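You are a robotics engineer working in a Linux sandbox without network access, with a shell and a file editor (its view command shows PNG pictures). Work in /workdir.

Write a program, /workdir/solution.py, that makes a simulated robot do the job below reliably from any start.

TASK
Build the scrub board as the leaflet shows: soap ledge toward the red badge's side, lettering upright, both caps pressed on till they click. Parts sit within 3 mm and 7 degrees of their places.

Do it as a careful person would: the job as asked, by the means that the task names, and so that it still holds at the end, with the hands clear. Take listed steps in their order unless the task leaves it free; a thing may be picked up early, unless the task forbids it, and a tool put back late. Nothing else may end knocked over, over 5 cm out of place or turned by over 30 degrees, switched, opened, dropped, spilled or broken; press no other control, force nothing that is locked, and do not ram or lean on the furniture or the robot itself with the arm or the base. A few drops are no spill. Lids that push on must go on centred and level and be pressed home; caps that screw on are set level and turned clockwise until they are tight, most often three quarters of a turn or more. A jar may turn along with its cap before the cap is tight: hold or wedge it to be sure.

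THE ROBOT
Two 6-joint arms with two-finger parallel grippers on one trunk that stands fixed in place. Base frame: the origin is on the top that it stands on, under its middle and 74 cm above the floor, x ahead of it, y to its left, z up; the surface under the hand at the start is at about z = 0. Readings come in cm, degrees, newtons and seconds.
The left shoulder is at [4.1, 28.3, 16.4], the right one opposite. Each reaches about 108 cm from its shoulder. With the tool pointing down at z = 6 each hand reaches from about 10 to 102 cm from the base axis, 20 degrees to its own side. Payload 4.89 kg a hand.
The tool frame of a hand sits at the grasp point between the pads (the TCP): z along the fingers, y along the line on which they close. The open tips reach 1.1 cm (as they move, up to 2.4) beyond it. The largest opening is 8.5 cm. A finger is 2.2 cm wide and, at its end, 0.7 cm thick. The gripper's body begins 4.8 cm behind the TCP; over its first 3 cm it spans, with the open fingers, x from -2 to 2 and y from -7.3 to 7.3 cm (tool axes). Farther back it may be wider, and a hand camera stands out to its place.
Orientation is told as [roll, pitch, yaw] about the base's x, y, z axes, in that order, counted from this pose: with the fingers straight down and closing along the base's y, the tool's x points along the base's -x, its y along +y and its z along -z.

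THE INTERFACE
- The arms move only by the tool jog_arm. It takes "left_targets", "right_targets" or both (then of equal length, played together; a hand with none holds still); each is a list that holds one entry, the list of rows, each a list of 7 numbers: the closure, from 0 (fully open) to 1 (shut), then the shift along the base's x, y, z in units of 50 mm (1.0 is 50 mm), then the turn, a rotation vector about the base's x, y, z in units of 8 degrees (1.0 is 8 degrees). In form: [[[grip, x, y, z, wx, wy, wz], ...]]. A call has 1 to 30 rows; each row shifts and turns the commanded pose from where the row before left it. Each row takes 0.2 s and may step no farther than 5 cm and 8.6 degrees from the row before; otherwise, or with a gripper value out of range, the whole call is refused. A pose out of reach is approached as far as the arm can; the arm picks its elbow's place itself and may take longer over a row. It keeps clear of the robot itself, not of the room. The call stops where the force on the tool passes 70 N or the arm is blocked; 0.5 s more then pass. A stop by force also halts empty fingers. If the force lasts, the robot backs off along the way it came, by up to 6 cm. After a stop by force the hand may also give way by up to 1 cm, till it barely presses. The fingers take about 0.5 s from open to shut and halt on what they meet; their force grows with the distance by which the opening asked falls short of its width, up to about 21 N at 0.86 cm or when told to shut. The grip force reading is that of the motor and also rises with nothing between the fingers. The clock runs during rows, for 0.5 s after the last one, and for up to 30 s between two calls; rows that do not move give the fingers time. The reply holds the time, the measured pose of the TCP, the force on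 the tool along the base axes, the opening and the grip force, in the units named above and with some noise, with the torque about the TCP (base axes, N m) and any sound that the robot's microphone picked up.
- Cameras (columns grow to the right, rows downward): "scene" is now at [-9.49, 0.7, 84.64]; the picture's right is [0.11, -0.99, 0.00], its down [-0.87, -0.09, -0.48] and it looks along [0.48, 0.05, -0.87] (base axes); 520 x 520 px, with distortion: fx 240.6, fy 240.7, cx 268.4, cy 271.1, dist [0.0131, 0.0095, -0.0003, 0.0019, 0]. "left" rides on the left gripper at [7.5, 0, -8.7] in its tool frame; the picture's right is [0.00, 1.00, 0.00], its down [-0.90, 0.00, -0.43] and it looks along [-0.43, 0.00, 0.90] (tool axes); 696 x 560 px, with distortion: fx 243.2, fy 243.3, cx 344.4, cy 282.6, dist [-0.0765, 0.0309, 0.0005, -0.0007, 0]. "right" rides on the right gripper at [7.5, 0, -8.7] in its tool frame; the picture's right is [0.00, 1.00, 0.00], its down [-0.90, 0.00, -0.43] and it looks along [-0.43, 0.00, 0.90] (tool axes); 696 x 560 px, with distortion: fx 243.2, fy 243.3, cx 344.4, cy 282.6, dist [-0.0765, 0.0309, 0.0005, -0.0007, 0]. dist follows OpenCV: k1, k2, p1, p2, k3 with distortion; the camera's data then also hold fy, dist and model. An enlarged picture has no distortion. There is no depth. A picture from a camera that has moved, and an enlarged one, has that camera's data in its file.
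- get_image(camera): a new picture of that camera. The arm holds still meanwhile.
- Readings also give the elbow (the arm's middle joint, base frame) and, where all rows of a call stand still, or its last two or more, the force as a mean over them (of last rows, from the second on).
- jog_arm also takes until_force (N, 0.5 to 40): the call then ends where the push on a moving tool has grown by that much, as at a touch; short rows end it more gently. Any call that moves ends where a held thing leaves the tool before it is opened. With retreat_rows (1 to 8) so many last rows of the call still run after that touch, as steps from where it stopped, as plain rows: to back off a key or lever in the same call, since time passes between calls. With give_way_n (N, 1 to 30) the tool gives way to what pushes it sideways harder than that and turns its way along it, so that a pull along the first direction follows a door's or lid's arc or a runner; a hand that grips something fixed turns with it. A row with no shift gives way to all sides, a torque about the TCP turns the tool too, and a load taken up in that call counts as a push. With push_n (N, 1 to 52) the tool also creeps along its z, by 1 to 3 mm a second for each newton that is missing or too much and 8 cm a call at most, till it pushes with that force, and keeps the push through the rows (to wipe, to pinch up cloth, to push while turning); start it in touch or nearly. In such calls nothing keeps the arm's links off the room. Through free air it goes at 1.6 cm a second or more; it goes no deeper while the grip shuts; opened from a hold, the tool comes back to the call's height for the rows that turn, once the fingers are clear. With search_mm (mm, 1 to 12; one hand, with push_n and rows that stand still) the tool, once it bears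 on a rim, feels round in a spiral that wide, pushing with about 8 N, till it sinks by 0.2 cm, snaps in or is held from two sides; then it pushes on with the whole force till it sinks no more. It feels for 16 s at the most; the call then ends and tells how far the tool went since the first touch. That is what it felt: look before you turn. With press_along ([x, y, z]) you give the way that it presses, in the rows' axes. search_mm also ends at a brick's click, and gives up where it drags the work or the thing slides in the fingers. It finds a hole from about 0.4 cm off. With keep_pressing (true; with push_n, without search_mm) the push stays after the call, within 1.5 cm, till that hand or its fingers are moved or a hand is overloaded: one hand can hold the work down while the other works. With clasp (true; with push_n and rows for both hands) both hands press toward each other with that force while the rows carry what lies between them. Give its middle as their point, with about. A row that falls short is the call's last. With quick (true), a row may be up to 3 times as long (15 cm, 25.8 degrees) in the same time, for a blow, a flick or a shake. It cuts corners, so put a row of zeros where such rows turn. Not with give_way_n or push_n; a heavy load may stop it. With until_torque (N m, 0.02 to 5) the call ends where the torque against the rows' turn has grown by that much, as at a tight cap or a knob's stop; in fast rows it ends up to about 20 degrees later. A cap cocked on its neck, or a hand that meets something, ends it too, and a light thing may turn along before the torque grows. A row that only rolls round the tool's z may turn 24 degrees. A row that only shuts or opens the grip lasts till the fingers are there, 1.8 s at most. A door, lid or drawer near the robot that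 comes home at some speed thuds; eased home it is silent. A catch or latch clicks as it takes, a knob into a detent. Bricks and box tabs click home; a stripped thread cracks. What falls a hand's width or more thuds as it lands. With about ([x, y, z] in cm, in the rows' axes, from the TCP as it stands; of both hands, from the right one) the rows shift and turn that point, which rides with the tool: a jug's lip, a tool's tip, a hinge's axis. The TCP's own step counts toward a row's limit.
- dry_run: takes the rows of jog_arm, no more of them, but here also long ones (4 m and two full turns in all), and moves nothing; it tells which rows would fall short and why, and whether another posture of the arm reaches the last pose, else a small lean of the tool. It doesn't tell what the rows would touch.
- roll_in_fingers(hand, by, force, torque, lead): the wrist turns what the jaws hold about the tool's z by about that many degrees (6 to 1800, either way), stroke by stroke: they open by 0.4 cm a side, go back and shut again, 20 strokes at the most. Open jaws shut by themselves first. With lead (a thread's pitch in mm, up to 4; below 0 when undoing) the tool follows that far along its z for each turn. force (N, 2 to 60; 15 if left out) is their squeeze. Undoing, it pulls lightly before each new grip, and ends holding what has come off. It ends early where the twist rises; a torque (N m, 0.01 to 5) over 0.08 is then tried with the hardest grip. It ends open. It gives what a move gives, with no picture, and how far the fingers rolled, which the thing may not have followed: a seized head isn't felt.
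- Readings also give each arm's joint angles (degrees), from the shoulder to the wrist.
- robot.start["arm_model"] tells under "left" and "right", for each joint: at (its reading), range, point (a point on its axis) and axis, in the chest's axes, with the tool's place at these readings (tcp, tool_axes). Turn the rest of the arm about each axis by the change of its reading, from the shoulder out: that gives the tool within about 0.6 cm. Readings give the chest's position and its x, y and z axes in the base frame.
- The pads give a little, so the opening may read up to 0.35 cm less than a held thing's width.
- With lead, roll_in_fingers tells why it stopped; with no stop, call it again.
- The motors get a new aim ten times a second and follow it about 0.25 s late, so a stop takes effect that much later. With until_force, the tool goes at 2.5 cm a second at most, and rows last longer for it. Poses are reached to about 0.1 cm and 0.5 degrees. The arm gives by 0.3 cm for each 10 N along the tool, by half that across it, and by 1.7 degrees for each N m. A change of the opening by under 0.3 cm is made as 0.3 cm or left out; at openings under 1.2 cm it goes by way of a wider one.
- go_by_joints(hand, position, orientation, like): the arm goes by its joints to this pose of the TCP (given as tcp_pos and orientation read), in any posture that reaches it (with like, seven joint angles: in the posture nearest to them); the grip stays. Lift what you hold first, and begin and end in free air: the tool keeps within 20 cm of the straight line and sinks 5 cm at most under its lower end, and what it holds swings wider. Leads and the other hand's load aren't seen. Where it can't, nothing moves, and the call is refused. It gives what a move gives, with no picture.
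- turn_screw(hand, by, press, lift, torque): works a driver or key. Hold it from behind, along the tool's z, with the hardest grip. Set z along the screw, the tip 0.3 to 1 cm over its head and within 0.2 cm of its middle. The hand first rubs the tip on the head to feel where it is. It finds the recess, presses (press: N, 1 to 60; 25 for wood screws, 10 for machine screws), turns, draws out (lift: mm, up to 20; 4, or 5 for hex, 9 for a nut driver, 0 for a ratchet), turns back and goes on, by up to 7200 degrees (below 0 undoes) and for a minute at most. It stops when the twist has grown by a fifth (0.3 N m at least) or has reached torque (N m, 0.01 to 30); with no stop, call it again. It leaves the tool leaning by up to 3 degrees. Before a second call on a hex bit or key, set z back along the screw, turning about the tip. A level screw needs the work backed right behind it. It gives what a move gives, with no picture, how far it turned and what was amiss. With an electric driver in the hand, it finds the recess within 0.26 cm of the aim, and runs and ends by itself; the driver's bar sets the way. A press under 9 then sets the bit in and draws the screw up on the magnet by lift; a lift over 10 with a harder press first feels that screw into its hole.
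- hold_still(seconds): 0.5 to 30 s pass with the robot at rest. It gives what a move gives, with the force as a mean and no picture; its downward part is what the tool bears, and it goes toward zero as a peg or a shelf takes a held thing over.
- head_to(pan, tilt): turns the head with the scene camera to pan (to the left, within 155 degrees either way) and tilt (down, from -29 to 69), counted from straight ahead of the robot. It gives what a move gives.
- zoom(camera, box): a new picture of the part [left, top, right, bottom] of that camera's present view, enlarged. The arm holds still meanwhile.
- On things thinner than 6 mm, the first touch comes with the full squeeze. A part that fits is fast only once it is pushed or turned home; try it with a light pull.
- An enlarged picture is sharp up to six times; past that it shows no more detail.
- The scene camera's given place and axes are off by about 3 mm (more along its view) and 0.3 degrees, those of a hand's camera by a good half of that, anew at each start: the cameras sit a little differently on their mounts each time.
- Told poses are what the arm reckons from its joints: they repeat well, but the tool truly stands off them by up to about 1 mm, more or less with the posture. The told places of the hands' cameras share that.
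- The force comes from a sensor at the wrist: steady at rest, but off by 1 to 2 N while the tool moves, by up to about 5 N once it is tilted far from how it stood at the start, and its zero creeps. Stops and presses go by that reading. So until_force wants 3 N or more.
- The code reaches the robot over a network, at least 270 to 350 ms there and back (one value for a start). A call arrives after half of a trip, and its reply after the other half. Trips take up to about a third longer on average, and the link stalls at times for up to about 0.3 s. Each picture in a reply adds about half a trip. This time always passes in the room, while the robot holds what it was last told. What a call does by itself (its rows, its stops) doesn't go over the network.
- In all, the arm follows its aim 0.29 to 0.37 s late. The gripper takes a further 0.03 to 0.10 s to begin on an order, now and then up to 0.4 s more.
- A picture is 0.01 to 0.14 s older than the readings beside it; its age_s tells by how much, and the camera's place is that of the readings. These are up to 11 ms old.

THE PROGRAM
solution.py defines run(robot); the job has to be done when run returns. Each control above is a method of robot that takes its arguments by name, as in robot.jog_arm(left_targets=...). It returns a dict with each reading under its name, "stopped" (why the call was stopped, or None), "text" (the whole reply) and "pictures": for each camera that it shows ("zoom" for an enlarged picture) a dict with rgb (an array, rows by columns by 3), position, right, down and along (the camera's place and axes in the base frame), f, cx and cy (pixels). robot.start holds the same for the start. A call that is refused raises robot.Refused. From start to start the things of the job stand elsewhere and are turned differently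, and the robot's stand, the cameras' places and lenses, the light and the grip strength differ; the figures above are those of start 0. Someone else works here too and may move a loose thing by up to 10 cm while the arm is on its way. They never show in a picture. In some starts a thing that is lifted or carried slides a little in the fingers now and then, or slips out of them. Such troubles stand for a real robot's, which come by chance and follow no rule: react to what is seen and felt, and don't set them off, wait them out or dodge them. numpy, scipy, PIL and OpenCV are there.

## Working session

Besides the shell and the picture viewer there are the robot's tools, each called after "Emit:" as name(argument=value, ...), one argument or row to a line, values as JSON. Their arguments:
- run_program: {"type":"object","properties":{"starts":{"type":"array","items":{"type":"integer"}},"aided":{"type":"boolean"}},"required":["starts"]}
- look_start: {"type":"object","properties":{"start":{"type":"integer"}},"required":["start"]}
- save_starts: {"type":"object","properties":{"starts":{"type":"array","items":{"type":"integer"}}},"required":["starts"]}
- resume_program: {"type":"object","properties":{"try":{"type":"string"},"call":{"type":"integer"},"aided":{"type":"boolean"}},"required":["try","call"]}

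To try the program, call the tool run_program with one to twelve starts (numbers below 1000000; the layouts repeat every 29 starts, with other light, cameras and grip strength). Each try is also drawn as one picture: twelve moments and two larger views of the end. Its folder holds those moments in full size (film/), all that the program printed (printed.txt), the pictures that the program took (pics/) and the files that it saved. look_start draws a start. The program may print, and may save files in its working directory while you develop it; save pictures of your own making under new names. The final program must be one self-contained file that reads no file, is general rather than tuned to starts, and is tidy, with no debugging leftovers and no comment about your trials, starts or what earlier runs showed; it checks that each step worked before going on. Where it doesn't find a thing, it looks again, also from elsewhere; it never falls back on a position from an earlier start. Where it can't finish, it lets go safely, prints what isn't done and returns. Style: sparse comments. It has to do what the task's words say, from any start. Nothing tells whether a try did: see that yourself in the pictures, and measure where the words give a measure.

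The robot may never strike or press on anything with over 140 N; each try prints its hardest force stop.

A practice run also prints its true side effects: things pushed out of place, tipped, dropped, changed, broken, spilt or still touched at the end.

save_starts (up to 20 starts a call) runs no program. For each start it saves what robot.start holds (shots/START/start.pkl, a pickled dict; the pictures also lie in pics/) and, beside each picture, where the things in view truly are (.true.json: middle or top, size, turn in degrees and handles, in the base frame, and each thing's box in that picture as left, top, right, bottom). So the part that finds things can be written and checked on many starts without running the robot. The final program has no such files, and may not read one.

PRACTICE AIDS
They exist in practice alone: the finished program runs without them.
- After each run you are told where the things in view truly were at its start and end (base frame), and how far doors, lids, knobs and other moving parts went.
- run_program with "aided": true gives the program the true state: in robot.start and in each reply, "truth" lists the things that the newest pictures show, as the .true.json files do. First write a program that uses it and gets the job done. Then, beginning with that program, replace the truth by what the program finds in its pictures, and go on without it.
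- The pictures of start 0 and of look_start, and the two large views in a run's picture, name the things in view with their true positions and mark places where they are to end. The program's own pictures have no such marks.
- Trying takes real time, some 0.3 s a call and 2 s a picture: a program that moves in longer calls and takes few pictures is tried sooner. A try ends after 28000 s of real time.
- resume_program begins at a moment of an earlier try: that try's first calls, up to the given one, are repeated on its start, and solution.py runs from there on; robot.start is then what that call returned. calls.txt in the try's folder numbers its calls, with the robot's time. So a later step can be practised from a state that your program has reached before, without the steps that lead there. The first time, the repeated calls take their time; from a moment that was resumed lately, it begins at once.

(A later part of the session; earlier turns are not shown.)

```bash
cd /workdir && cat src/e_room.py
```

```text
# ---------------------------------------------------------------- planning

Grasp = collections.namedtuple('Grasp', 'T width cost skew')
Pick = collections.namedtuple('Pick', 'arm grasp opening cost')
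BACK_OFF = shift(z=-6)
LONGEST_SLIDE = 9.6
SELF_MARGIN = 4.3
TABLE = Thing('table', pose(), Shape(envelope=[box(-60, 140, -140, 140, -20, 0)]))
FIXTURES = Thing('fixtures', pose(), Shape(envelope=[
    box(-14, 9, -3, 3, 6.5, 12.5), box(-6.5, 6.5, -4.5, 4.5, 0, 10), box(-4.5, 4.5, -6.5, 6.5, 0, 10),
    box(-20, 3, -3, 3, 0, 25), box(-20, -1, -3, 3, 25, 70),
    box(42, 140, -140, 140, 66.5, 90), box(14, 140, 53, 140, 0, 16)]))


def sphere_gap(a, b):
    return (np.linalg.norm(a[:, None, :3] - b[:, :3], axis=2) - a[:, None, 3] - b[:, 3]).min()


def lean(T):
    return angle(T[:3, 2], -Z)


def cap_grasps():
    for yaw, pitch in itertools.product(range(0, 360, 15), range(-180, 180, 15)):
        tilt = math.radians(min(abs(pitch), 180 - abs(pitch), 45))
        depth = min(0.55, (0.9 - 1.1 * math.sin(tilt)) / math.cos(tilt))
        for lift in (0, 0.5) if depth > 0.2 else (0,):
            T = turn(Z, yaw) @ turn(Y, pitch) @ DOWN @ shift(z=depth - lift - tip_reach(2.2))
            yield Grasp(T, 2.2, abs(pitch) / 10 + 4 * lift, 0)
    for yaw, flip, depth in itertools.product(range(0, 360, 15), (90, -90), (0.5, 0.05)):
        yield Grasp(turn(Z, yaw) @ turn(X, flip) @ shift(z=depth - tip_reach(2.1)), 2.1, 14 - depth, 0)


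def bar_grasps(kind):
    for roll, yaw in itertools.product((0, 90, 180, -90), (0, 180)):
        side = turn(X, roll) @ turn(Z, yaw)
        corners = apply(inv(side), Thing(kind, pose()).corners)
        (end, y0, z0), (_, y1, z1) = corners.min(0), corners.max(0)
        offsets = (2.3, 3, 1.6, 0, -2.3, -3, 4.5, -4.5) if roll % 180 == 0 else (-3, 3, -4.5, 4.5, 0)
        lifts = (1.5, 2.6) if z1 - z0 > 3 else (0.45, 1.1) if z1 - z0 > 1.95 else (0.32, 0.7)
        for (rank, offset), (high, lift), pitch, skew in itertools.product(
                enumerate((*offsets, end + 2, -end - 2)), enumerate(lifts), (0, 10, -10, 20, -20, 30, -30, 42, -42), (0, 12, -12)):
            tips = shift(offset, (y0 + y1) / 2, z0 + lift + 1.1 * math.sin(math.radians(abs(pitch))))
            T = side @ tips @ turn(Y, pitch) @ DOWN @ shift(z=-tip_reach(y1 - y0))
            yield Grasp(T, y1 - y0, rank / 2 + 2.5 * high + abs(pitch) / 7 + abs(skew) / 3, skew)


@functools.cache
def grasps_of(kind):
    """The ways to hold a part, as tool poses in the part's frame, the handiest first."""
    return sorted(cap_grasps() if kind == 'cap' else bar_grasps(kind), key=lambda g: g.cost)


def grasp_pose(part, grasp):
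    """Where the tool closes. With a skew, the pads roll the part into line."""
    return part.T @ turn(X, grasp.skew) @ grasp.T


def same_looks(kind):
    """The turns that leave a part as it was."""
    if kind == 'cap':
        return [turn(Z, a) for a in range(0, 360, 30)]
    return [pose(), turn(Z, 180), turn(X, 180), turn(Y, 180)][:{'ledge': 1, 'panel': 2}.get(kind, 4)]


def entry_height(kind, seat):
    """How far above its seat a part is just clear of the frame."""
    top = DOWEL_TOP if kind in ('rail', 'cap') else POST_TOP
    return top + 0.7 - seat[2] - SHAPES[kind].bounds[0, 2]


class Room:
    """What is known of the things on the table, and the free ways between them."""

    def __init__(self, start):
        self.arms = [Arm(name, start) for name in ('left', 'right')]
        self.board = self.frame = self.leaflet = self.bare = None
        self.loose = []

    def other(self, arm):
        return self.arms[arm is self.arms[0]]

    def things(self, but=None):
        return [t for t in (self.frame, self.leaflet, *self.loose) if t and t is not but]

    def hand(self, T, opening):
        return Thing('hand', T, hand_shape(round(opening, 1)))

    def view(self, arm, T, picture=None):
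        other, links = self.other(arm), arm.links(T)
        blockers = [Thing('hand', T, Shape(envelope=hand_boxes(arm.opening)[:-1])), self.hand(other.tool, other.opening)]
        spheres = np.vstack([(arm.spheres if links is None else links)[:WRIST.start], other.spheres])
        told = T @ arm.mount if picture is None else camera_pose(picture)
        return View(picture or arm.picture, told, arm, T, [*blockers, FIXTURES], spheres)

    def is_free(self, arm, T, opening, margin=0.8, but=None, load=None, rival=None):
        """Whether the arm fits at this pose. The other arm is at the rival's pose and opening, or where it is now."""
        other, links = self.other(arm), arm.links(T)
        rival_links = other.spheres if rival is None else other.links(rival[0])
        if links is None or rival_links is None:
            return False
        if min(sphere_gap(links[WRIST], links[UPPER_ARM]), sphere_gap(links[MOVING], rival_links)) < SELF_MARGIN:
            return False
        hand, spheres = self.hand(T, opening), np.vstack([rival_links, links[UPPER_ARM]])
        if not hand.is_clear_of(spheres[:, :3], spheres[:, 3] + SELF_MARGIN - 0.4):
            return False
        points, centres, radii = apply(T, hand.shape.skin), links[MOVING, :3], links[MOVING, 3]
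        if not all(t.is_clear_of(points, 0.08) and t.is_clear_of(centres, radii + 1) for t in (TABLE, self.board) if t):
            return False
        things = [*self.things(but), FIXTURES, self.hand(*(rival or (other.tool, other.opening)))]
        if not all(t.is_clear_of(points, margin) and t.is_clear_of(centres, radii + margin + 0.5) for t in things):
            return False
        return load is None or all(t.is_clear_of(apply(T @ load.T, load.shape.skin), -0.2) for t in things)

    def climb(self, arm, T, opening, **checks):
        """A free straight way from this pose to the height of travel."""
        for direction in (Z, -T[:3, 2], *(Z + 0.4 * d for d in (X, Y, -Y, -X)), Z + 0.7 * X):
            top = shift(*direction * (TRAVEL_Z - T[2, 3]) / max(direction[2], 0.3)) @ T
            path = straight(T, top, 2.5)
            if all(self.is_free(arm, P, opening, **checks) for P in path):
                return path
        return None

    def way(self, arm, goal, opening, but=None):
        """A free way for the arm and its load to the goal: straight if it is near, else over the things."""
        start, checks = arm.aim, dict(margin=0.25, but=but, load=arm.held)
        path = straight(start, goal, 2.5)
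        if len(path) < 7 and all(self.is_free(arm, P, opening, **checks) for P in path):
            return path
        up = self.climb(arm, start, opening, **checks) or straight(start, at_height(start, TRAVEL_Z), 2.5)
        down = self.climb(arm, goal, opening, **checks)
        if down is None:
            return None
        levels = [upright_tool(*T[:3, 3], heading(T @ DOWN)) for T in (up[-1], down[-1])]
        for stops in ([], levels, [arm.home], [upright_tool(45, 15 * arm.side, TRAVEL_Z)]):
            stops = [up[-1], *stops, down[-1]]
            legs = [arm.route(A, B) for A, B in zip(stops, stops[1:])]
            if None not in legs and all(self.is_free(arm, P, opening, **checks) for leg in legs for P in leg):
                return (up if distance(start, up[-1]) > 0.3 else []) + sum(legs, []) + down[-2::-1] + [goal]
        return None

    def parked(self, arm):
        return self.other(arm).home, FULL_OPENING

    def viewpoint(self, arms, points, eye, but=None, yaw=None):
        """The arm and tool pose with the best sight of the points from about this eye."""
        options = []
        for arm, a, step in itertools.product(arms, range(0, 360, 45), grid([-6, 0, 6], [-6, 0, 6], [0])):
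            T = upright_tool(0, 0, TRAVEL_Z, a + (yaw or 0))
            T[:2, 3] += (eye + step - (T @ arm.mount)[:3, 3])[:2]
            if arm.links(T) is not None:
                turning = abs(arm.twist(T) - (arm.twist(arm.aim) or 0)) if yaw is None else 8 * min(a, 360 - a)
                options.append((0.012 * np.linalg.norm(step) + turning / 1200 + 0.15 * (arm is not arms[0]), arm, T))
        best = (-9, None, None)
        for cost, arm, T in sorted(options, key=lambda o: o[0]):
            if 1 - cost > best[0] and self.is_free(arm, T, FULL_OPENING, rival=self.parked(arm)):
                view = self.view(arm, T)
                view.spheres = view.spheres[:WRIST.start]
                del view.blockers[1]
                best = max(best, (view.sees(points, self.things(but)).mean() - cost, arm, T), key=lambda o: o[0])
        return best[1:]

    def seating(self, arm, kind, grip, width, seat):
        """The part's pose in the frame when seated with this grip, and how far above it the hand has to let go."""
        def is_free(T, height):
            P = shift(*self.frame.T[:3, 2] * height) @ T
            return self.is_free(arm, P, width + 1.6, 0.25, rival=self.parked(arm))

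        options, top = [], entry_height(kind, seat) + 1
        slide = min(LONGEST_SLIDE, top - 3.5) if kind in ('zinc', 'wood') else 0
        for look in same_looks(kind):
            T = self.frame.T @ shift(*seat) @ look @ grip
            if lean(T) < 44 and arm.links(T) is not None:
                options.append((abs(arm.twist(T)), shift(*seat) @ look, T))
        for _, seated, T in sorted(options, key=lambda o: o[0]):
            if all(is_free(T, height) for height in np.arange(slide, top + 1, 1.0)):
                return seated, min(itertools.takewhile(lambda h: is_free(T, h), np.linspace(slide, 0, 33)))
        return None

    def can_take(self, arm, part, grasp, opening, margin):
        T, checks = grasp_pose(part, grasp), dict(margin=margin, but=part, rival=self.parked(arm))
        return (all(self.is_free(arm, P, opening, **checks) for P in (T, *straight(T, T @ BACK_OFF, 2)))
                and self.climb(arm, T @ BACK_OFF, opening, **checks) is not None
                and self.climb(arm, T, grasp.width, load=part.at(inv(grasp.T)), **dict(checks, margin=0.1)) is not None)

    def plan_pick(self, part, seat=None):
        """The arm, grasp and opening for a part: if there is one, a grasp with which it can go straight to its seat."""
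        options = []
        for arm, grasp in itertools.product(self.arms, grasps_of(part.kind)):
            T = grasp_pose(part, grasp)
            level = 0.15 if part.kind == 'cap' else abs((part.T @ grasp.T)[2, 1]) if grasp.skew else 0.6
            if lean(T) < 49 and abs(T[2, 1]) < level and arm.wrist(T[:3, 3], T[:3, 2]):
                cost = grasp.cost + abs(arm.twist(T)) / 200 + (0.6 if arm.side * part.place[1] < 0 else 0)
                options.append((cost, arm, grasp))
        options.sort(key=lambda o: o[0])
        detour = None
        for extra, margin, play in ((0, 0.7, 2.0), (3, 0.25, 1.3)):
            for cost, arm, grasp in options:
                fits = seat and min(lean(look @ grasp.T) for look in same_looks(part.kind)[:4]) < 36
                if (fits or not detour) and self.can_take(arm, part, grasp, grasp.width + play, margin):
                    if seat is None or fits and self.seating(arm, part.kind, grasp.T, grasp.width, seat):
                        return Pick(arm, grasp, grasp.width + play, cost + extra)
                    detour = detour or Pick(arm, grasp, grasp.width + play, cost + 30)
        return detour

    def plan_handover(self, giver, seat):
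        """Where the giver holds out its part, and the grasp with which the other hand takes it at right angles."""
        taker, held = self.other(giver), giver.held
        grip = inv(held.T)
        grasps = [g for g in grasps_of(held.kind) if not g.skew and abs(g.T[0, 2]) < 0.01 and abs(angle(g.T[:3, 2], grip[:3, 2]) - 90) < 25
                  and 5 < abs(g.T[0, 3] - grip[0, 3]) < 8]
        direct = [g for g in grasps if self.seating(taker, held.kind, g.T, g.width, seat)]
        places = sorted(grid(range(22, 50, 5), range(-24, 25, 6), (14, 22, 30, 36)), key=lambda p: p[2] + abs(p[1]) / 4)
        for grasp, place, yaw in itertools.product((direct or grasps)[:4], places, (0, 25, -25)):
            both = pose(axes=axes_from(grip[:3, 2] + grasp.T[:3, 2], grip[:3, 2] - grasp.T[:3, 2]))
            P = flat(*place, yaw - 90 * giver.side) @ turn(X, 180) @ inv(both)
            given, taken, opening = P @ grip, P @ grasp.T, grasp.width + 2
            if (all(self.is_free(giver, T, giver.opening + 1.6, 0.5, rival=(taken, grasp.width)) for T in (given, given @ BACK_OFF))
                    and all(self.is_free(taker, T, opening, 0.5, rival=(given, giver.opening)) for T in (taken, taken @ BACK_OFF))
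                    and self.is_free(giver, given, giver.opening, 2, load=held, rival=self.parked(giver))
                    and self.climb(giver, given @ BACK_OFF, giver.opening + 1.6, rival=(taken, grasp.width), margin=0.3)
                    and self.climb(taker, taken @ BACK_OFF, opening, rival=(given, giver.opening), margin=0.3)
                    and self.way(giver, given, giver.opening)):
                return given, grasp
        return None

    def plan_set_down(self, arm):
        """The tool pose that sets the held part on a free spot of the board, a cap more upright than it was."""
        held, grip = arm.held, inv(arm.held.T)
        if held.kind == 'cap':
            pitch = angle(grip[:3, 2], -Z)
            tilt = max(pitch - 45, 0) if pitch < 68 else min(max(pitch - 45, 90), 180) if pitch < 155 else 180
            rest = turn(grip[:3, 1] * np.sign(np.cross(grip[:3, 2], -Z) @ grip[:3, 1] + 1e-9), tilt)
        else:
            rest = min((turn(X, roll) for roll in (0, 90, 180, -90)), key=lambda R: lean(R @ grip))
        low = apply(rest, held.shape.edges[:, :3])[:, 2].min()
        spots = grid(np.arange(14, 62, 3), np.arange(-38, 46, 3), [0])
        spots[:, 2] = floor_height(self.board, spots) - low
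        remote = np.linalg.norm(spots - (36, 24 * arm.side, 0), axis=1) + 12 * (floor_height(self.board, spots) == 0)
        gaps = np.min([t.gap(spots) for t in (*self.things(), FIXTURES)], 0)
        for room in (9, 5, 2.5):
            for k, yaw in itertools.product(np.argsort(remote), range(0, 360, 90)):
                part = held.at(flat(*spots[k], heading(self.board.T) + yaw) @ rest)
                T, skin = part.T @ grip, apply(part.T, held.shape.skin)
                if (gaps[k] > room and self.is_bare(part) and all(t.is_clear_of(skin, room) for t in (*self.things(), FIXTURES))
                        and self.is_free(arm, shift(z=0.3) @ T, arm.opening + 1.6) and self.way(arm, shift(z=2) @ T, arm.opening)):
                    return T
        return None

    def is_bare(self, part):
        """Whether the part would stand wholly on the flat of the board, or wholly on table that was seen to be empty."""
        ground = apply(part.T, part.shape.skin) * (1, 1, 0)
        ground = np.vstack([ground + step for step in grid([-1, 1], [-1, 1], [0])])
        heights = floor_height(self.board, ground)
        if heights.any():
            return heights.all() and self.board.is_clear_of(ground + 1.5 * Z, 0.3)
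        cells = np.rint((ground - MAP[0, 0])[:, :2] / CELL).astype(int)
        return self.bare[tuple(np.clip(cells, 0, np.array(self.bare.shape) - 1).T)].all()
```

```bash
cd /workdir && cat src/f_job.py
```

```text
# ---------------------------------------------------------------- the robot

class Setback(Exception):
    """Something went other than planned; a new look round may put it right."""


class Worker(Room):
    """Moves the arms and takes the pictures."""

    def __init__(self, robot):
        super().__init__(robot.start)
        self.robot = robot

    def call(self, control, **arguments):
        try:
            reply = getattr(self.robot, control)(**arguments)
        except self.robot.Refused as refusal:
            for arm in self.arms:
                arm.aim = arm.tool
            raise Setback(f'the robot refused: {refusal}') from refusal
        for arm in self.arms:
            if arm.name + '_tcp_pos' in reply:
                arm.read(reply)
        return reply

    def follow(self, arm, path, **options):
        """Tells whether the hand got to the end of the path."""
        for first in range(0, len(path), 30):
            rows = []
            for T in path[first:first + 30]:
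                rows.append([float(v) for v in (arm.closure, *(T - arm.aim)[:3, 3] / 5, *rotvec(arm.aim, T) / 8)])
                arm.aim = T
            self.last = self.call('jog_arm', **{arm.name + '_targets': [rows]}, **options)
            if self.last['stopped'] or distance(arm.tool, arm.aim) > 1.5 or 'push_n' in options:
                arm.aim = arm.tool
                return False
        return True

    def settle(self, arm, goal):
        """Takes out what the measured pose is still off the goal."""
        for _ in range(3):
            off, twisted = (goal - arm.tool)[:3, 3], rotvec(arm.tool, goal)
            if np.linalg.norm(off[:2]) > 0.05 or abs(off[2]) > 0.1 or np.linalg.norm(twisted) > 0.4:
                self.follow(arm, straight(arm.aim, pose(arm.aim[:3, 3] + off, (turn(twisted, 1) @ arm.aim)[:3, :3]), 1.0, 4))

    def set_opening(self, arm, opening):
        arm.closure = float(np.clip(1 - opening / FULL_OPENING, 0, 1))
        self.follow(arm, [arm.aim] * 3)

    def go(self, arm, goal, opening=None, but=None):
        """Moves by a free way, with the other arm out of it. An empty hand takes the opening at the top."""
        path = self.way(arm, goal, max(opening or 0, arm.opening), but)
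        if path is None and opening and opening < arm.opening - 0.3:
            self.set_opening(arm, opening)
            path = self.way(arm, goal, opening, but)
        if path is None:
            raise Setback(f'no free way for the {arm.name} arm')
        if opening:
            arm.closure = 1 - opening / FULL_OPENING
        if not self.follow(arm, path):
            raise Setback(f'the {arm.name} arm was stopped: {self.last["stopped"]}')

    def rise(self, arm, but=None):
        path = self.climb(arm, arm.aim, arm.opening, margin=0.1, but=but, load=arm.held)
        self.follow(arm, path or straight(arm.aim, at_height(arm.aim, TRAVEL_Z), 2.5))

    def park(self, arm):
        if distance(arm.aim, arm.home) > 2:
            self.go(arm, arm.home)

    def look(self, arm, points=None):
        """A new view of the hand's camera, enlarged round the points if there are any."""
        if points is not None:
            wide = self.view(arm, arm.tool)
            size, pixels = np.array(wide.rgb.shape[1::-1]), wide.project(points)
            pixels = np.clip(pixels, 0, size)
            half = size * np.clip((np.ptp(pixels, axis=0) / size).max() * 0.55 + 0.02, 1 / 12, 0.5)
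            middle = np.clip((pixels.min(0) + pixels.max(0)) / 2, half, size - half)
            if half[0] < 0.4 * size[0]:
                reply = self.call('zoom', camera=arm.name, box=[int(v) for v in (*middle - half, *middle + half)])
                return self.view(arm, arm.tool, reply['pictures']['zoom'])
        picture = self.call('get_image', camera=arm.name)['pictures'][arm.name]
        return self.view(arm, arm.tool, picture)

    def look_from(self, eye, thing, points, arms=None, yaw=None):
        arms = arms or sorted(self.arms, key=lambda arm: -arm.side * thing.place[1])
        arm, T = self.viewpoint(arms, points, eye, thing, yaw)
        if arm is None:
            raise Setback(f'no place from which to see the {thing.kind}')
        self.park(self.other(arm))
        self.go(arm, T)
        return self.look(arm, np.vstack([points + step for step in grid([-1, 1], [-1, 1], [0])]))


# ---------------------------------------------------------------- the job

# Where the hands look round from: x, y toward the arm's own side, yaw.
SURVEYS = [[(47, 30, 0), (47, 8, 0), (24, 8, 0), (28, 26, 0)],
           [(30, 34, 70), (52, 22, -90), (38, 0, 90), (20, 14, -60)],
           [(56, 14, 0), (36, 16, 45), (18, 18, 0), (36, 40, -45)]]


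MOST_SETBACKS = 8


class Builder(Worker):
    def __init__(self, robot):
        super().__init__(robot)
        self.done = self.surveys = 0
        self.doubted = []

    def survey(self):
        """Looks round with both hands, each time from other places, and finds all that is not yet built in."""
        views = []
        for arm in self.arms:
            self.park(self.other(arm))
            for x, y, yaw in SURVEYS[0] + (SURVEYS[1 + self.surveys % 2] if self.surveys else []):
                T = upright_tool(x, y * arm.side, TRAVEL_Z, yaw * arm.side)
                if self.way(arm, T, FULL_OPENING):
                    self.go(arm, T, FULL_OPENING)
                    views.append(self.look(arm))
            if arm.grey is None:
                arm.grey = table_colour([v for v in views if v.arm is arm])
        self.surveys += 1
        self.locate_fixed_things(views)
        self.locate_parts(views)

    def locate_fixed_things(self, views):
        board = self.board or find_board(views)
        if board is None or board.score < 0.4:
            raise Setback('the parts board is not in sight')
        self.board = board
        frame = self.frame and fit(self.frame, (0.3, 0.3, 0.05, 0.3, 0.3, 1.5), views)
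        if frame and frame.score > SURE:
            self.frame = frame
        else:
            self.frame = None
            self.study_frame(find_frame(frame_shape(self.done), views, board), views)
        leaflet = find_leaflet(views, board)
        if leaflet and leaflet.score > 0.5:
            self.leaflet = leaflet

    def study_frame(self, frame, views):
        """Looks at the frame from both sides, which tells the badge's side and trues up the cameras."""
        if frame is None or frame.score < 0.4:
            raise Setback('the frame is not in sight')
        close = [self.look_from(frame.place + 8 * side * frame.T[:3, 1], frame, frame.corners, [arm], heading(frame.T) + yaw)
                 for arm in self.arms[::-1] for side, yaw in ((1, 0), (-1, 180))]
        adjust([frame, self.board], [(0.2, 0.2, 0.1, 0.5, 0.5, 0.5), (0.2, 0.2, 0.01, 0.01, 0.01, 0.5)],
               views + close, arms=self.arms)
        for T in sorted((frame.T, frame.T @ turn(Z, 180)), key=lambda T: -T[0, 1]) if frame.score > 0.5 else ():
            badge = apply(T, grid(np.linspace(-2.7, 2.7, 19), [-1.26], [2.1, 2.4, 2.7]))
            view = self.look_from(frame.place - 19 * T[:3, 1], frame, badge)
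            if colour_share('cap', badge, [view], [frame]) > 0.3:
                self.frame = frame.at(T)
                return
        raise Setback('the badge is not in sight')

    def locate_parts(self, views):
        self.loose, self.doubted = [], []
        fixed = self.things()
        charts = functools.cache(lambda height: Chart(views, floor_height(self.board, MAP) + height, fixed))
        self.bare = cv2.erode(cv2.blur(charts(1.1).evidence('table'), (3, 3)), np.ones((9, 9))) > 0.6
        for kind in ('cap', 'ledge', 'wood', 'rail', 'panel', 'zinc'):
            count = sum(k == kind for k, _ in STEPS[self.done:])
            if count:
                found = (find_caps(views, fixed, charts) if kind == 'cap'
                         else find_bars(kind, count, views, self.board, self.things(), charts))
                self.loose += found[:count]
                self.doubted += found[count:]

    def inspect(self, part):
        """Looks closely at a part from two sides. Gives its new fit, or None if it is not there, and the views."""
        others, across = self.things(part), unit(np.cross(Z, part.T[:3, 0])) if part.kind != 'cap' else Y
        views = [self.look_from(part.place + 13 * side * across, part, part.corners) for side in (1, -1)]
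        if part.kind == 'cap':
            seen = fit_cap(part.place, views, self.board, others)
        else:
            rolls = [roll for *_, some in LIES[part.kind] for roll in some]
            seen = fit_bar(part.kind, *part.place[:2], heading(part.T), rolls, views, self.board, others)
        self.loose = [t for t in self.loose if t is not part]
        if seen.score < 0.4:
            return None, views
        if part.kind == 'panel':
            up = lettering_up(seen, views, others)
            if abs(up) < 0.1:
                return None, views
            seen.T = seen.T if up > 0 else seen.T @ turn(Y, 180)
        self.loose.append(seen)
        return seen, views

    def take(self, arm, part, grasp, opening, views=()):
        """Closes the hand on a part, after a last look from close by."""
        self.go(arm, grasp_pose(part, grasp) @ BACK_OFF, opening, part)
        view, others = self.look(arm), self.things(part)
        if fit(part, (0.2, 0.2, 0.2, 2, 2, 2), [view], others).score < 0.3:
            raise Setback(f'the {part.kind} is no longer where it was')
        goal = grasp_pose(fit(part, (0.15, 0.15, 0.1, 2, 1, 1), [*views, view], others), grasp)
        self.follow(arm, straight(arm.aim, goal @ shift(z=-3.5), 1.5))
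        self.settle(arm, goal @ shift(z=-3.5))
        if not self.follow(arm, straight(arm.aim, arm.aim @ shift(z=3.5), 0.4), until_force=5):
            self.follow(arm, [arm.aim @ shift(z=-0.25)])
        if distance(arm.tool, goal) < 0.7:
            self.set_opening(arm, 0)
        if distance(arm.tool, goal) > 0.7 or not -0.5 < arm.opening - grasp.width < 0.3:
            self.set_opening(arm, opening)
            self.follow(arm, straight(arm.aim, arm.aim @ BACK_OFF, 1.5))
            raise Setback(f'the grip on the {part.kind} failed')
        arm.held, arm.width = part.at(inv(grasp.T)), grasp.width
        self.loose = [t for t in self.loose if t is not part]

    def check_hold(self, arm, view=None):
        """Makes sure that the part is still in the hand and, given a view, measures how it sits there."""
        kind = arm.held.kind
        if arm.opening < arm.width - 0.6:
            arm.held = None
            raise Setback(f'the {kind} slipped out')
        if view is None:
            return
        load = arm.load()
        closing = np.abs(arm.held.T[1, :3])
        if kind == 'cap':
            load.T = pose(load.place, axes_from(load.T[:3, 2], np.cross(arm.tool[:3, 1], load.T[:3, 2])))
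            closing = Y
        doubt = np.hstack([0.03 + 0.3 * (1 - closing), 0.4 + 3 * closing])
        seen = fit(load, doubt, [view])
        if seen.score < 0.5:
            seen = best_of([seen, *(fit(load.at(arm.tool @ turn(Y, a) @ inv(arm.tool) @ load.T), doubt * (1 + (doubt > 0.1)), [view])
                                    for a in (0, -8, 8, -16, 16, -24, 24))])
        if seen.score < 0.3:
            raise Setback(f'the {kind} is not seen in the hand')
        arm.held = seen.at(inv(arm.tool) @ seen.T)
        view.blockers.append(seen)

    def release(self, arm):
        self.set_opening(arm, arm.width + 1.6)
        part, arm.held, arm.source = arm.load(), None, None
        return part

    def set_down(self, arm):
        self.park(self.other(arm))
        goal = self.plan_set_down(arm)
        goal = arm.source if goal is None else goal
        if goal is None:
            raise Setback(f'no free spot for the {arm.held.kind}')
        self.go(arm, shift(z=2) @ goal)
        self.check_hold(arm)
        self.follow(arm, straight(arm.aim, shift(z=-0.1) @ goal, 0.25), until_force=3)
        part = self.release(arm)
        self.loose.append(part)
        self.follow(arm, straight(arm.aim, arm.aim @ shift(z=-4), 1.0))
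        self.rise(arm, part)
        return part

    def hand_over(self, giver, seat):
        taker = self.other(giver)
        self.park(taker)
        plan = self.plan_handover(giver, seat)
        if plan is None:
            raise Setback(f'no room to turn the {giver.held.kind}')
        self.go(giver, plan[0])
        self.check_hold(giver, self.look(giver))
        self.take(taker, giver.load(), plan[1], plan[1].width + 2)
        self.release(giver)
        self.follow(giver, straight(giver.aim, giver.aim @ BACK_OFF, 1.0))
        self.park(giver)
        return taker

    def pick(self, part, seat=None):
        """Picks the part up and gives the arm that holds it, or None if it is not there or out of reach."""
        part, views = self.inspect(part)
        plan = part and self.plan_pick(part, seat)
        if not plan:
            return None
        arm = plan.arm
        self.park(self.other(arm))
        self.take(arm, part, plan.grasp, plan.opening, views)
        arm.source = arm.aim
        self.rise(arm)
        self.check_hold(arm)
        return arm

    def fetch(self, kind, seat):
        """Gets a part of this kind into a hand in such a way that it can be seated."""
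        parts = [t for t in self.loose if t.kind == kind]
        if len(parts) > 1 and kind != 'cap':
            parts.sort(key=lambda t: getattr(self.plan_pick(t, seat), 'cost', 99) - 5 * t.score)
        arm = next(filter(None, (self.pick(t, seat) for t in parts + [t for t in self.doubted if t.kind == kind])), None)
        for _ in range(5):
            if arm is None:
                raise Setback(f'no {kind} can be picked up')
            grip = inv(arm.held.T)
            if self.seating(arm, kind, grip, arm.width, seat):
                return arm
            if kind == 'cap' or any(lean(look @ grip) < 50 for look in same_looks(kind)):
                arm = self.pick(self.set_down(arm), seat)
            else:
                arm = self.hand_over(arm, seat)
        raise Setback(f'the {kind} cannot be turned upright')

    def track_frame(self, views):
        frame = fit(self.frame, (0.25, 0.25, 0.04, 0.3, 0.1, 1.0), views)
        if frame.score < 0.35:
            raise Setback('the frame is no longer where it was')
        self.frame = frame

    def over_seat(self, arm, seated, height, aside=0.0):
        return self.frame.T @ shift(0, aside, height) @ seated @ inv(arm.held.T)

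    def insert(self, arm, kind, seat):
        """Lines the held part up with the frame, lowers it as far as the hand can go, and lets it go."""
        for _ in range(3):
            plan = self.seating(arm, kind, inv(arm.held.T), arm.width, seat)
            if plan is None:
                raise Setback(f'the {kind} has turned in the hand')
            seated, entry = plan[0], entry_height(kind, seat)
            self.go(arm, at_height(self.over_seat(arm, seated, entry, 5.0), TRAVEL_Z))
            first = self.look(arm)
            self.check_hold(arm, first)
            self.track_frame([first])
            self.go(arm, self.over_seat(arm, seated, entry))
            second = self.look(arm)
            self.check_hold(arm, second)
            self.track_frame([first, second])
            plan = self.seating(arm, kind, inv(arm.held.T), arm.width, seat)
            if plan and self.lower(arm, *plan, entry):
                self.release(arm)
                self.follow(arm, straight(arm.aim, shift(*self.frame.T[:3, 2] * (entry - plan[1] + 2)) @ arm.aim, 2))
                return
            self.follow(arm, straight(arm.aim, self.over_seat(arm, seated, entry + 1), 1.5))
        raise Setback(f'the {kind} does not go in')

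    def lower(self, arm, seated, lowest, entry):
        """Tells whether the part went in. It is checked once its ends should be in the frame."""
        up, grip = self.frame.T[:3, 2], arm.held.T
        self.settle(arm, self.over_seat(arm, seated, entry))
        start = arm.aim

        def descend(height, step):
            self.follow(arm, straight(arm.aim, shift(*up * (height - entry)) @ start, step), until_force=4)
            self.check_hold(arm)
            return (arm.tool - self.over_seat(arm, seated, 0))[:3, 3] @ up

        if arm.held.kind == 'cap':
            return descend(0, 0.2) < entry - 0.9
        inside = max(entry - 2.0, lowest + 0.3)
        if descend(inside, 0.25) > inside + 0.4:
            return False
        self.check_hold(arm, self.look(arm))
        if angle(grip[:3, 0], arm.held.T[:3, 0]) > 3:
            return False
        return descend(lowest or -0.1, 0.5) < lowest + 0.5

    def press_cap(self, arm, seat):
        """Presses the cap with the shut fingertips; tells whether it clicked."""
        top = self.frame.T @ shift(*seat) @ shift(z=1.05 + tip_reach(0))
        T = pose(top[:3, 3], axes_from(-top[:3, 2], arm.aim[:3, 0]))
        self.follow(arm, straight(arm.aim, T @ shift(z=-4), 2))
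        self.set_opening(arm, 0)
        self.settle(arm, T @ shift(z=-4))
        self.follow(arm, straight(arm.aim, arm.aim @ shift(z=4), 0.3), until_force=4)
        clicked = 'click' in self.last['text']
        for force in (15, 25, 40):
            if not clicked:
                self.follow(arm, [arm.aim] * 8, push_n=force)
                clicked = 'click' in self.last['text']
        self.follow(arm, straight(arm.aim, arm.aim @ shift(z=-3), 1))
        return clicked

    def is_seated(self, step, arms=None):
        """Looks from the side whether the part of this step is in its seat."""
        kind, seat = STEPS[step]
        part = Thing(kind, self.frame.T @ shift(*seat))
        points = np.vstack([part.corners, part.place + 3 * self.frame.T[:3, :3].T, part.place - 3 * self.frame.T[:3, :3].T])
        toward = -1 if kind == 'ledge' else np.sign(-self.frame.T[0, 1])
        view = self.look_from(part.place + 14 * toward * self.frame.T[:3, 1], self.frame, points, arms)
        seen = fit(part, (0.15, 0.1, 0.15, 3, 0.7, 0.5), [view], [self.frame])
        return seen.score > 0.4 and distance(seen.T, part.T) < 0.45

    def clear_the_way(self):
        """Moves aside those parts that the frame would shut in after the next step."""
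        now, later = self.frame, Thing('frame', self.frame.T, frame_shape(self.done + 1))
        for part in [t for t in self.loose if now.gap(t.corners).min() < 8]:
            self.frame = later
            blocked = self.plan_pick(part) is None
            self.frame = now
            if blocked and self.plan_pick(part):
                arm = self.pick(part)
                if arm:
                    self.set_down(arm)

    def do_step(self):
        kind, seat = STEPS[self.done]
        self.clear_the_way()
        arm = self.fetch(kind, seat)
        self.insert(arm, kind, seat)
        if kind == 'cap' and not self.press_cap(arm, seat):
            raise Setback('the cap did not click')
        if not self.is_seated(self.done, [arm]):
            raise Setback(f'the {kind} is not in its seat')
        self.advance()

    def advance(self):
        self.done += 1
        self.frame = Thing('frame', self.frame.T, frame_shape(self.done))

    def let_go(self):
        for arm in self.arms:
            if arm.held:
                self.rise(arm)
                self.set_down(arm)

    def build(self):
        setbacks, lost = 0, True
        while self.done < len(STEPS) and setbacks < MOST_SETBACKS:
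            try:
                if lost:
                    self.let_go()
                    self.survey()
                    lost = False
                self.do_step()
            except Setback as setback:
                print(f'Step {self.done + 1}: {setback}.')
                setbacks, lost = setbacks + 1, True

    def finish(self):
        self.let_go()
        for arm in self.arms:
            self.park(arm)


def run(robot):
    builder = Builder(robot)
    builder.build()
    try:
        builder.finish()
    except Setback as setback:
        print(f'At the end: {setback}.')
    missing = [kind for kind, _ in STEPS[builder.done:]]
    print('Not done: ' + ', '.join(missing) if missing else 'The scrub board is built.')
```

```bash
cd /workdir && cat src/z_dev.py build.sh lg.sh dev/r.py dev/v.py dev/calls.py
```

```text
# DEV
import pickle, time, traceback
MOST_SETBACKS = 2
LOG = []
LINES = []
_print = print
def note(*a):
    LINES.append(' '.join(map(str, a)))
def print(*a, **k):
    note(*a); _print(*a, **k)
def show(T): return '(%.2f %.2f %.2f) ypr %s' % (*T[:3, 3], Rotation.from_matrix(T[:3, :3]).as_euler('ZYX', degrees=True).round(1))
def brief(v):
    if isinstance(v, Thing): return '%s %.2f %s' % (v.kind, v.score, show(v.T))
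    if isinstance(v, Pick): return brief(tuple(v))
    if isinstance(v, Arm): return v.name
    if isinstance(v, Grasp): return 'G[%s w%.1f c%.1f]' % (show(v.T), v.width, v.cost)
    if isinstance(v, View): return 'view%d' % getattr(v, 'n', -1)
    if isinstance(v, np.ndarray): return show(v) if v.shape == (4, 4) else str(v.round(2)) if v.size < 7 else '..'
    if isinstance(v, (tuple, list)): return '[' + ', '.join(map(brief, v)) + ']'
    if isinstance(v, float): return '%.2f' % v
    return str(v)
def traced(cls, name, after=None):
    f = getattr(cls, name)
    def g(self, *a, **k):
        r = f(self, *a, **k)
        note('  #%d %s %s -> %s %s' % (len(LOG), name, brief(a), brief(r), after(self, *a) if after else ''))
        return r
    setattr(cls, name, g)
for n in ('inspect', 'plan_handover', 'plan_set_down', 'lower', 'is_seated', 'press_cap', 'hand_over'):
    traced(Builder, n)
traced(Builder, 'take', lambda s, arm, *a: 'open %.2f' % arm.opening)
traced(Builder, 'check_hold', lambda s, arm, *a: ('%s' % brief(arm.held) + ' seen %.2f' % a[0].blockers[-1].score) if a else 'open %.2f' % arm.opening)
traced(Builder, 'track_frame', lambda s, *a: brief(s.frame))
traced(Builder, 'study_frame', lambda s, *a: brief(s.frame) + brief([a.camera_fix for a in s.arms]))
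traced(Builder, 'survey', lambda s: '\n      ' + '\n      '.join(brief(t) for t in [s.board] + s.things()) + '\n      doubted ' + brief(s.doubted))
VIEWS = []
_look = Builder.look
def look(self, *a):
    v = _look(self, *a); v.n = len(VIEWS); VIEWS.append(v); return v
Builder.look = look
class Recorder:
    def __init__(self, robot): self.robot, self.start, self.Refused = robot, robot.start, robot.Refused; self.keep('start', {}, robot.start)
    def keep(self, name, k, r):
        LOG.append((name, k, dict(r, pictures={c: {a: b for a, b in p.items() if a != 'rgb'} for c, p in r.get('pictures', {}).items()})))
    def __getattr__(self, name):
        def f(**k):
            r = getattr(self.robot, name)(**k); self.keep(name, k, r)
            notes = [l for l in r['text'].split('\n') if l.startswith(('heard', 'stopped')) or 'reach' in l]
            if r['stopped'] or notes:
                h = 'left' if 'left_targets' in k else 'right'
                note('  #%d t=%.0f %s | %s | z %.2f F %s' % (len(LOG) - 1, r['time_s'], r['stopped'], notes, r[h + '_tcp_pos'][2], r[h + '_contact_force']))
            return r
        return f
_run = run
def run(robot):
    t0 = time.process_time()
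    try: _run(Recorder(robot))
    except Exception as e:
        if type(e).__name__ == 'EndOfTape': raise
        print(traceback.format_exc())
    finally:
        pickle.dump(LOG, open('log.pkl', 'wb'))
        open('log.txt', 'w').write('\n'.join(LINES) + '\n')
        print('calls', len(LOG), 'views', len(VIEWS), 'cpu %.0f' % (time.process_time() - t0), 'robot time', LOG[-1][2]['time_s'])
#!/bin/sh
cd /workdir
if [ "$1" = final ]; then cat src/[a-x]_*.py > solution.py; else cat src/[a-z]_*.py > solution.py; fi
python3 -m py_compile solution.py && wc -l solution.py
#!/bin/sh
# lg.sh start [from] [to] : compact log
d=$(ls -d /workdir/runs/*_start$1 | tail -1)
sed -n "${2:-1},${3:-9999}p" $d/log.txt | sed -E 's/ypr //g; s/ +/ /g; s/\[ /[/g; s/ \]/]/g; s/-> None //; s/view//g; s/left hand out of reach, approached as far as the arm can//' | cut -c1-${W:-200}
# replay of a recorded run: B=replay('runs/010_start17', upto=call)
exec(open('/workdir/dev/v.py').read())
exec(open('/workdir/src/z_dev.py').read())
class EndOfTape(BaseException): pass
class Tape:
    class Refused(Exception): pass
    def __init__(s,d,upto):
        s.tape=pickle.load(open(d+'/log.pkl','rb')); s.upto=upto; s.i=0
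        s.files=[f for f in sorted(glob.glob(d+'/pics/*.png')) if not os.path.basename(f).startswith('000')]
        s.files.sort(key=lambda f:int(os.path.basename(f).split('_')[0]))
        s.start=s.tape[0][2]; s.k=0
        for c,p in s.start['pictures'].items(): p['rgb']=cv2.imread(f'{d}/pics/000_{c}.png')[...,::-1].copy()
    def __getattr__(s,name):
        def f(**k):
            s.i+=1
            if s.i>=min(len(s.tape),s.upto+1): raise EndOfTape()
            n,a,r=s.tape[s.i]
            if n!=name: print('diverged at',s.i,n,name); raise EndOfTape()
            for c,p in r['pictures'].items(): p['rgb']=cv2.imread(s.files[s.k])[...,::-1].copy(); s.k+=1
            return r
        return f
def rundir(d): return d if '/' in str(d) else sorted(glob.glob(f'/workdir/runs/*_start{d}'))[-1]
def replay(d,upto=10**9,quiet=True):
    import io,contextlib
    LOG.clear(); VIEWS.clear(); LINES.clear()
    B=Builder(Recorder(Tape(rundir(d),upto)))
    try:
        with contextlib.redirect_stdout(io.StringIO() if quiet else sys.stdout): B.build()
    except EndOfTape: pass
    return B
def all_views(d):
    """every picture of a run as a View, without running the logic"""
    t=Tape(rundir(d),10**9); R=Room(t.start); out=[]
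    for i,(n,a,r) in enumerate(t.tape[1:],1):
        for arm in R.arms:
            if arm.name+'_tcp_pos' in r: arm.read(r)
        for c,p in r['pictures'].items():
            p['rgb']=cv2.imread(t.files[t.k])[...,::-1].copy(); t.k+=1
            arm=R.arms[a['camera']=='right']; v=R.view(arm,arm.tool,p); v.call=i; v.n=len(out); out.append(v)
    for arm in R.arms: arm.grey=table_colour([v for v in out[:8] if v.arm is arm])
    return R,out
import pickle,glob,time,sys,json,os
src=''.join(open(f).read() for f in sorted(glob.glob('/workdir/src/[a-x]_*.py')))
open('/workdir/tmp/all.py','w').write(src)
exec(compile(src,'/workdir/tmp/all.py','exec'))
np.set_printoptions(precision=2,suppress=True,linewidth=170)
from mont import mont
def overlay(v,things,scale=1,others=(),crop=None):
    im=cv2.resize(v.rgb,None,fx=scale,fy=scale,interpolation=cv2.INTER_CUBIC) if scale!=1 else v.rgb.copy()
    allp=[]
    for t in things:
        bl=v.blockers; v.blockers=[b for b in bl if b.kind!=t.kind]
        e=visible_edges(t,v,[o for o in (*others,*things) if o is not t]); v.blockers=bl
        if not len(e): continue
        P=(v.project(apply(t.T,e[:,:3]))+0.5)*scale-0.5; allp.append(P)
        for p in P: cv2.circle(im,tuple(np.round(p*16).astype(int)),int(16*1.0),(0,255,255) if v.rgb[int(p[1]/scale),int(p[0]/scale)].mean()<130 else (255,0,255),-1,cv2.LINE_AA,4)
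    if crop and allp:
        P=np.vstack(allp); a=np.maximum(P.min(0)-crop,0).astype(int); b=(P.max(0)+crop).astype(int); im=im[a[1]:b[1],a[0]:b[0]]
    return np.ascontiguousarray(im)
def show(T): return '(%.2f %.2f %.2f) ypr %s'%(*T[:3,3],Rotation.from_matrix(T[:3,:3]).as_euler('ZYX',degrees=True).round(1))
KIND={'scrub board frame':'frame','scrub board leaflet':'leaflet','scrubber parts board':'board','dowel cap':'cap','wooden slat':'wood','zinc slat':'zinc','soap ledge':'ledge','head panel':'panel','crown rail':'rail'}
def truth_of(start,extra=()):
    th={}
    for s in (start%29,start%29+29):
        for f in glob.glob(f'/workdir/shots/{s}/pics/000_*.true.json'):
            for t in json.load(open(f))['things']: th[(t['name'],tuple(t['centre']))]=t
    for t in extra:
        if not any(k[0]==t['name'] and np.linalg.norm(np.subtract(k[1],t['centre']))<0.5 for k in th): th[(t['name'],tuple(t['centre']))]=t
    out=[]
    for t in th.values():
        if t['name'] in KIND and not any(o['name']==t['name'] and np.linalg.norm(np.subtract(o['centre'],t['centre']))<0.5 for o in out): out.append(dict(t,kind=KIND[t['name']]))
    return out
def true_room(s):
    st=pickle.load(open(f'/workdir/shots/{s%29}/start.pkl','rb')); R=Room(st); tr=truth_of(s,json.load(open(f'/workdir/tmp/truth{s%29}.json')) if os.path.exists(f'/workdir/tmp/truth{s%29}.json') else ())
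    one=lambda k:next((t for t in tr if t['kind']==k),None)
    f=one('frame'); b=one('board') or dict(centre=apply(flat(*one('ledge')['centre'],one('ledge')['yaw']),[-22.2,-8.3,0]),yaw=one('ledge')['yaw']); l=one('leaflet')
    R.board=Thing('board',flat(*b['centre'][:2],0,b['yaw']))
    T=flat(*f['centre'][:2],0,f['yaw']); a,c=floor_height(R.board,apply(T,[[-8.8,0,0],[8.8,0,0]]))
    R.frame=Thing('frame',at_height(T,(a+c)/2)@turn(Y,math.degrees((a-c)/17.6)),frame_shape(0))
    lc=(*l['centre'][:2],l['yaw']) if l else (b['centre'][0]+27,b['centre'][1]-31,-90)
    R.leaflet=Thing('leaflet',flat(lc[0],lc[1],0.45,lc[2])@shift(0,-9.65,0)@turn(X,-30))
    for t in tr:
        if t['kind']=='cap': R.loose.append(Thing('cap',flat(*t['centre'],t['yaw'])@turn(X,t['tilt'])))
        elif t['kind'] in LIES: R.loose.append(resting(t['kind'],*t['centre'][:2],t['yaw'],90 if t['tilt']>60 else 0,R.board))
    for a in R.arms: a.tool=a.aim=a.home; a.spheres=a.links(a.home)
    return R
import pickle,sys,glob,numpy as np
d=sys.argv[1]; d=d if '/' in d else sorted(glob.glob(f'/workdir/runs/*_start{d}'))[-1]
L=pickle.load(open(d+'/log.pkl','rb'))
for i in range(int(sys.argv[2]),min(len(L),int(sys.argv[3])+1)):
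    n,k,r=L[i]; h='left' if 'left_targets' in k or k.get('camera')=='left' else 'right'
    rows=np.array(k.get(h+'_targets',[[[0]*7]])[0])
    print(i,n[:3],h[0],len(rows),'g%.2f'%rows[-1,0],(rows[:,1:4].sum(0)*5).round(2),(rows[:,4:].sum(0)*8).round(1),{a:b for a,b in k.items() if 'targets' not in a and a not in('camera','box')} or '','->',r.get(h+'_tcp_pos'),r.get(h+'_orientation'),'F',r.get(h+'_contact_force'),'w',r.get(h+'_grip_width'),r['stopped'] or '')
if len(sys.argv)>4: print(L[int(sys.argv[4])][2]['text'])
```

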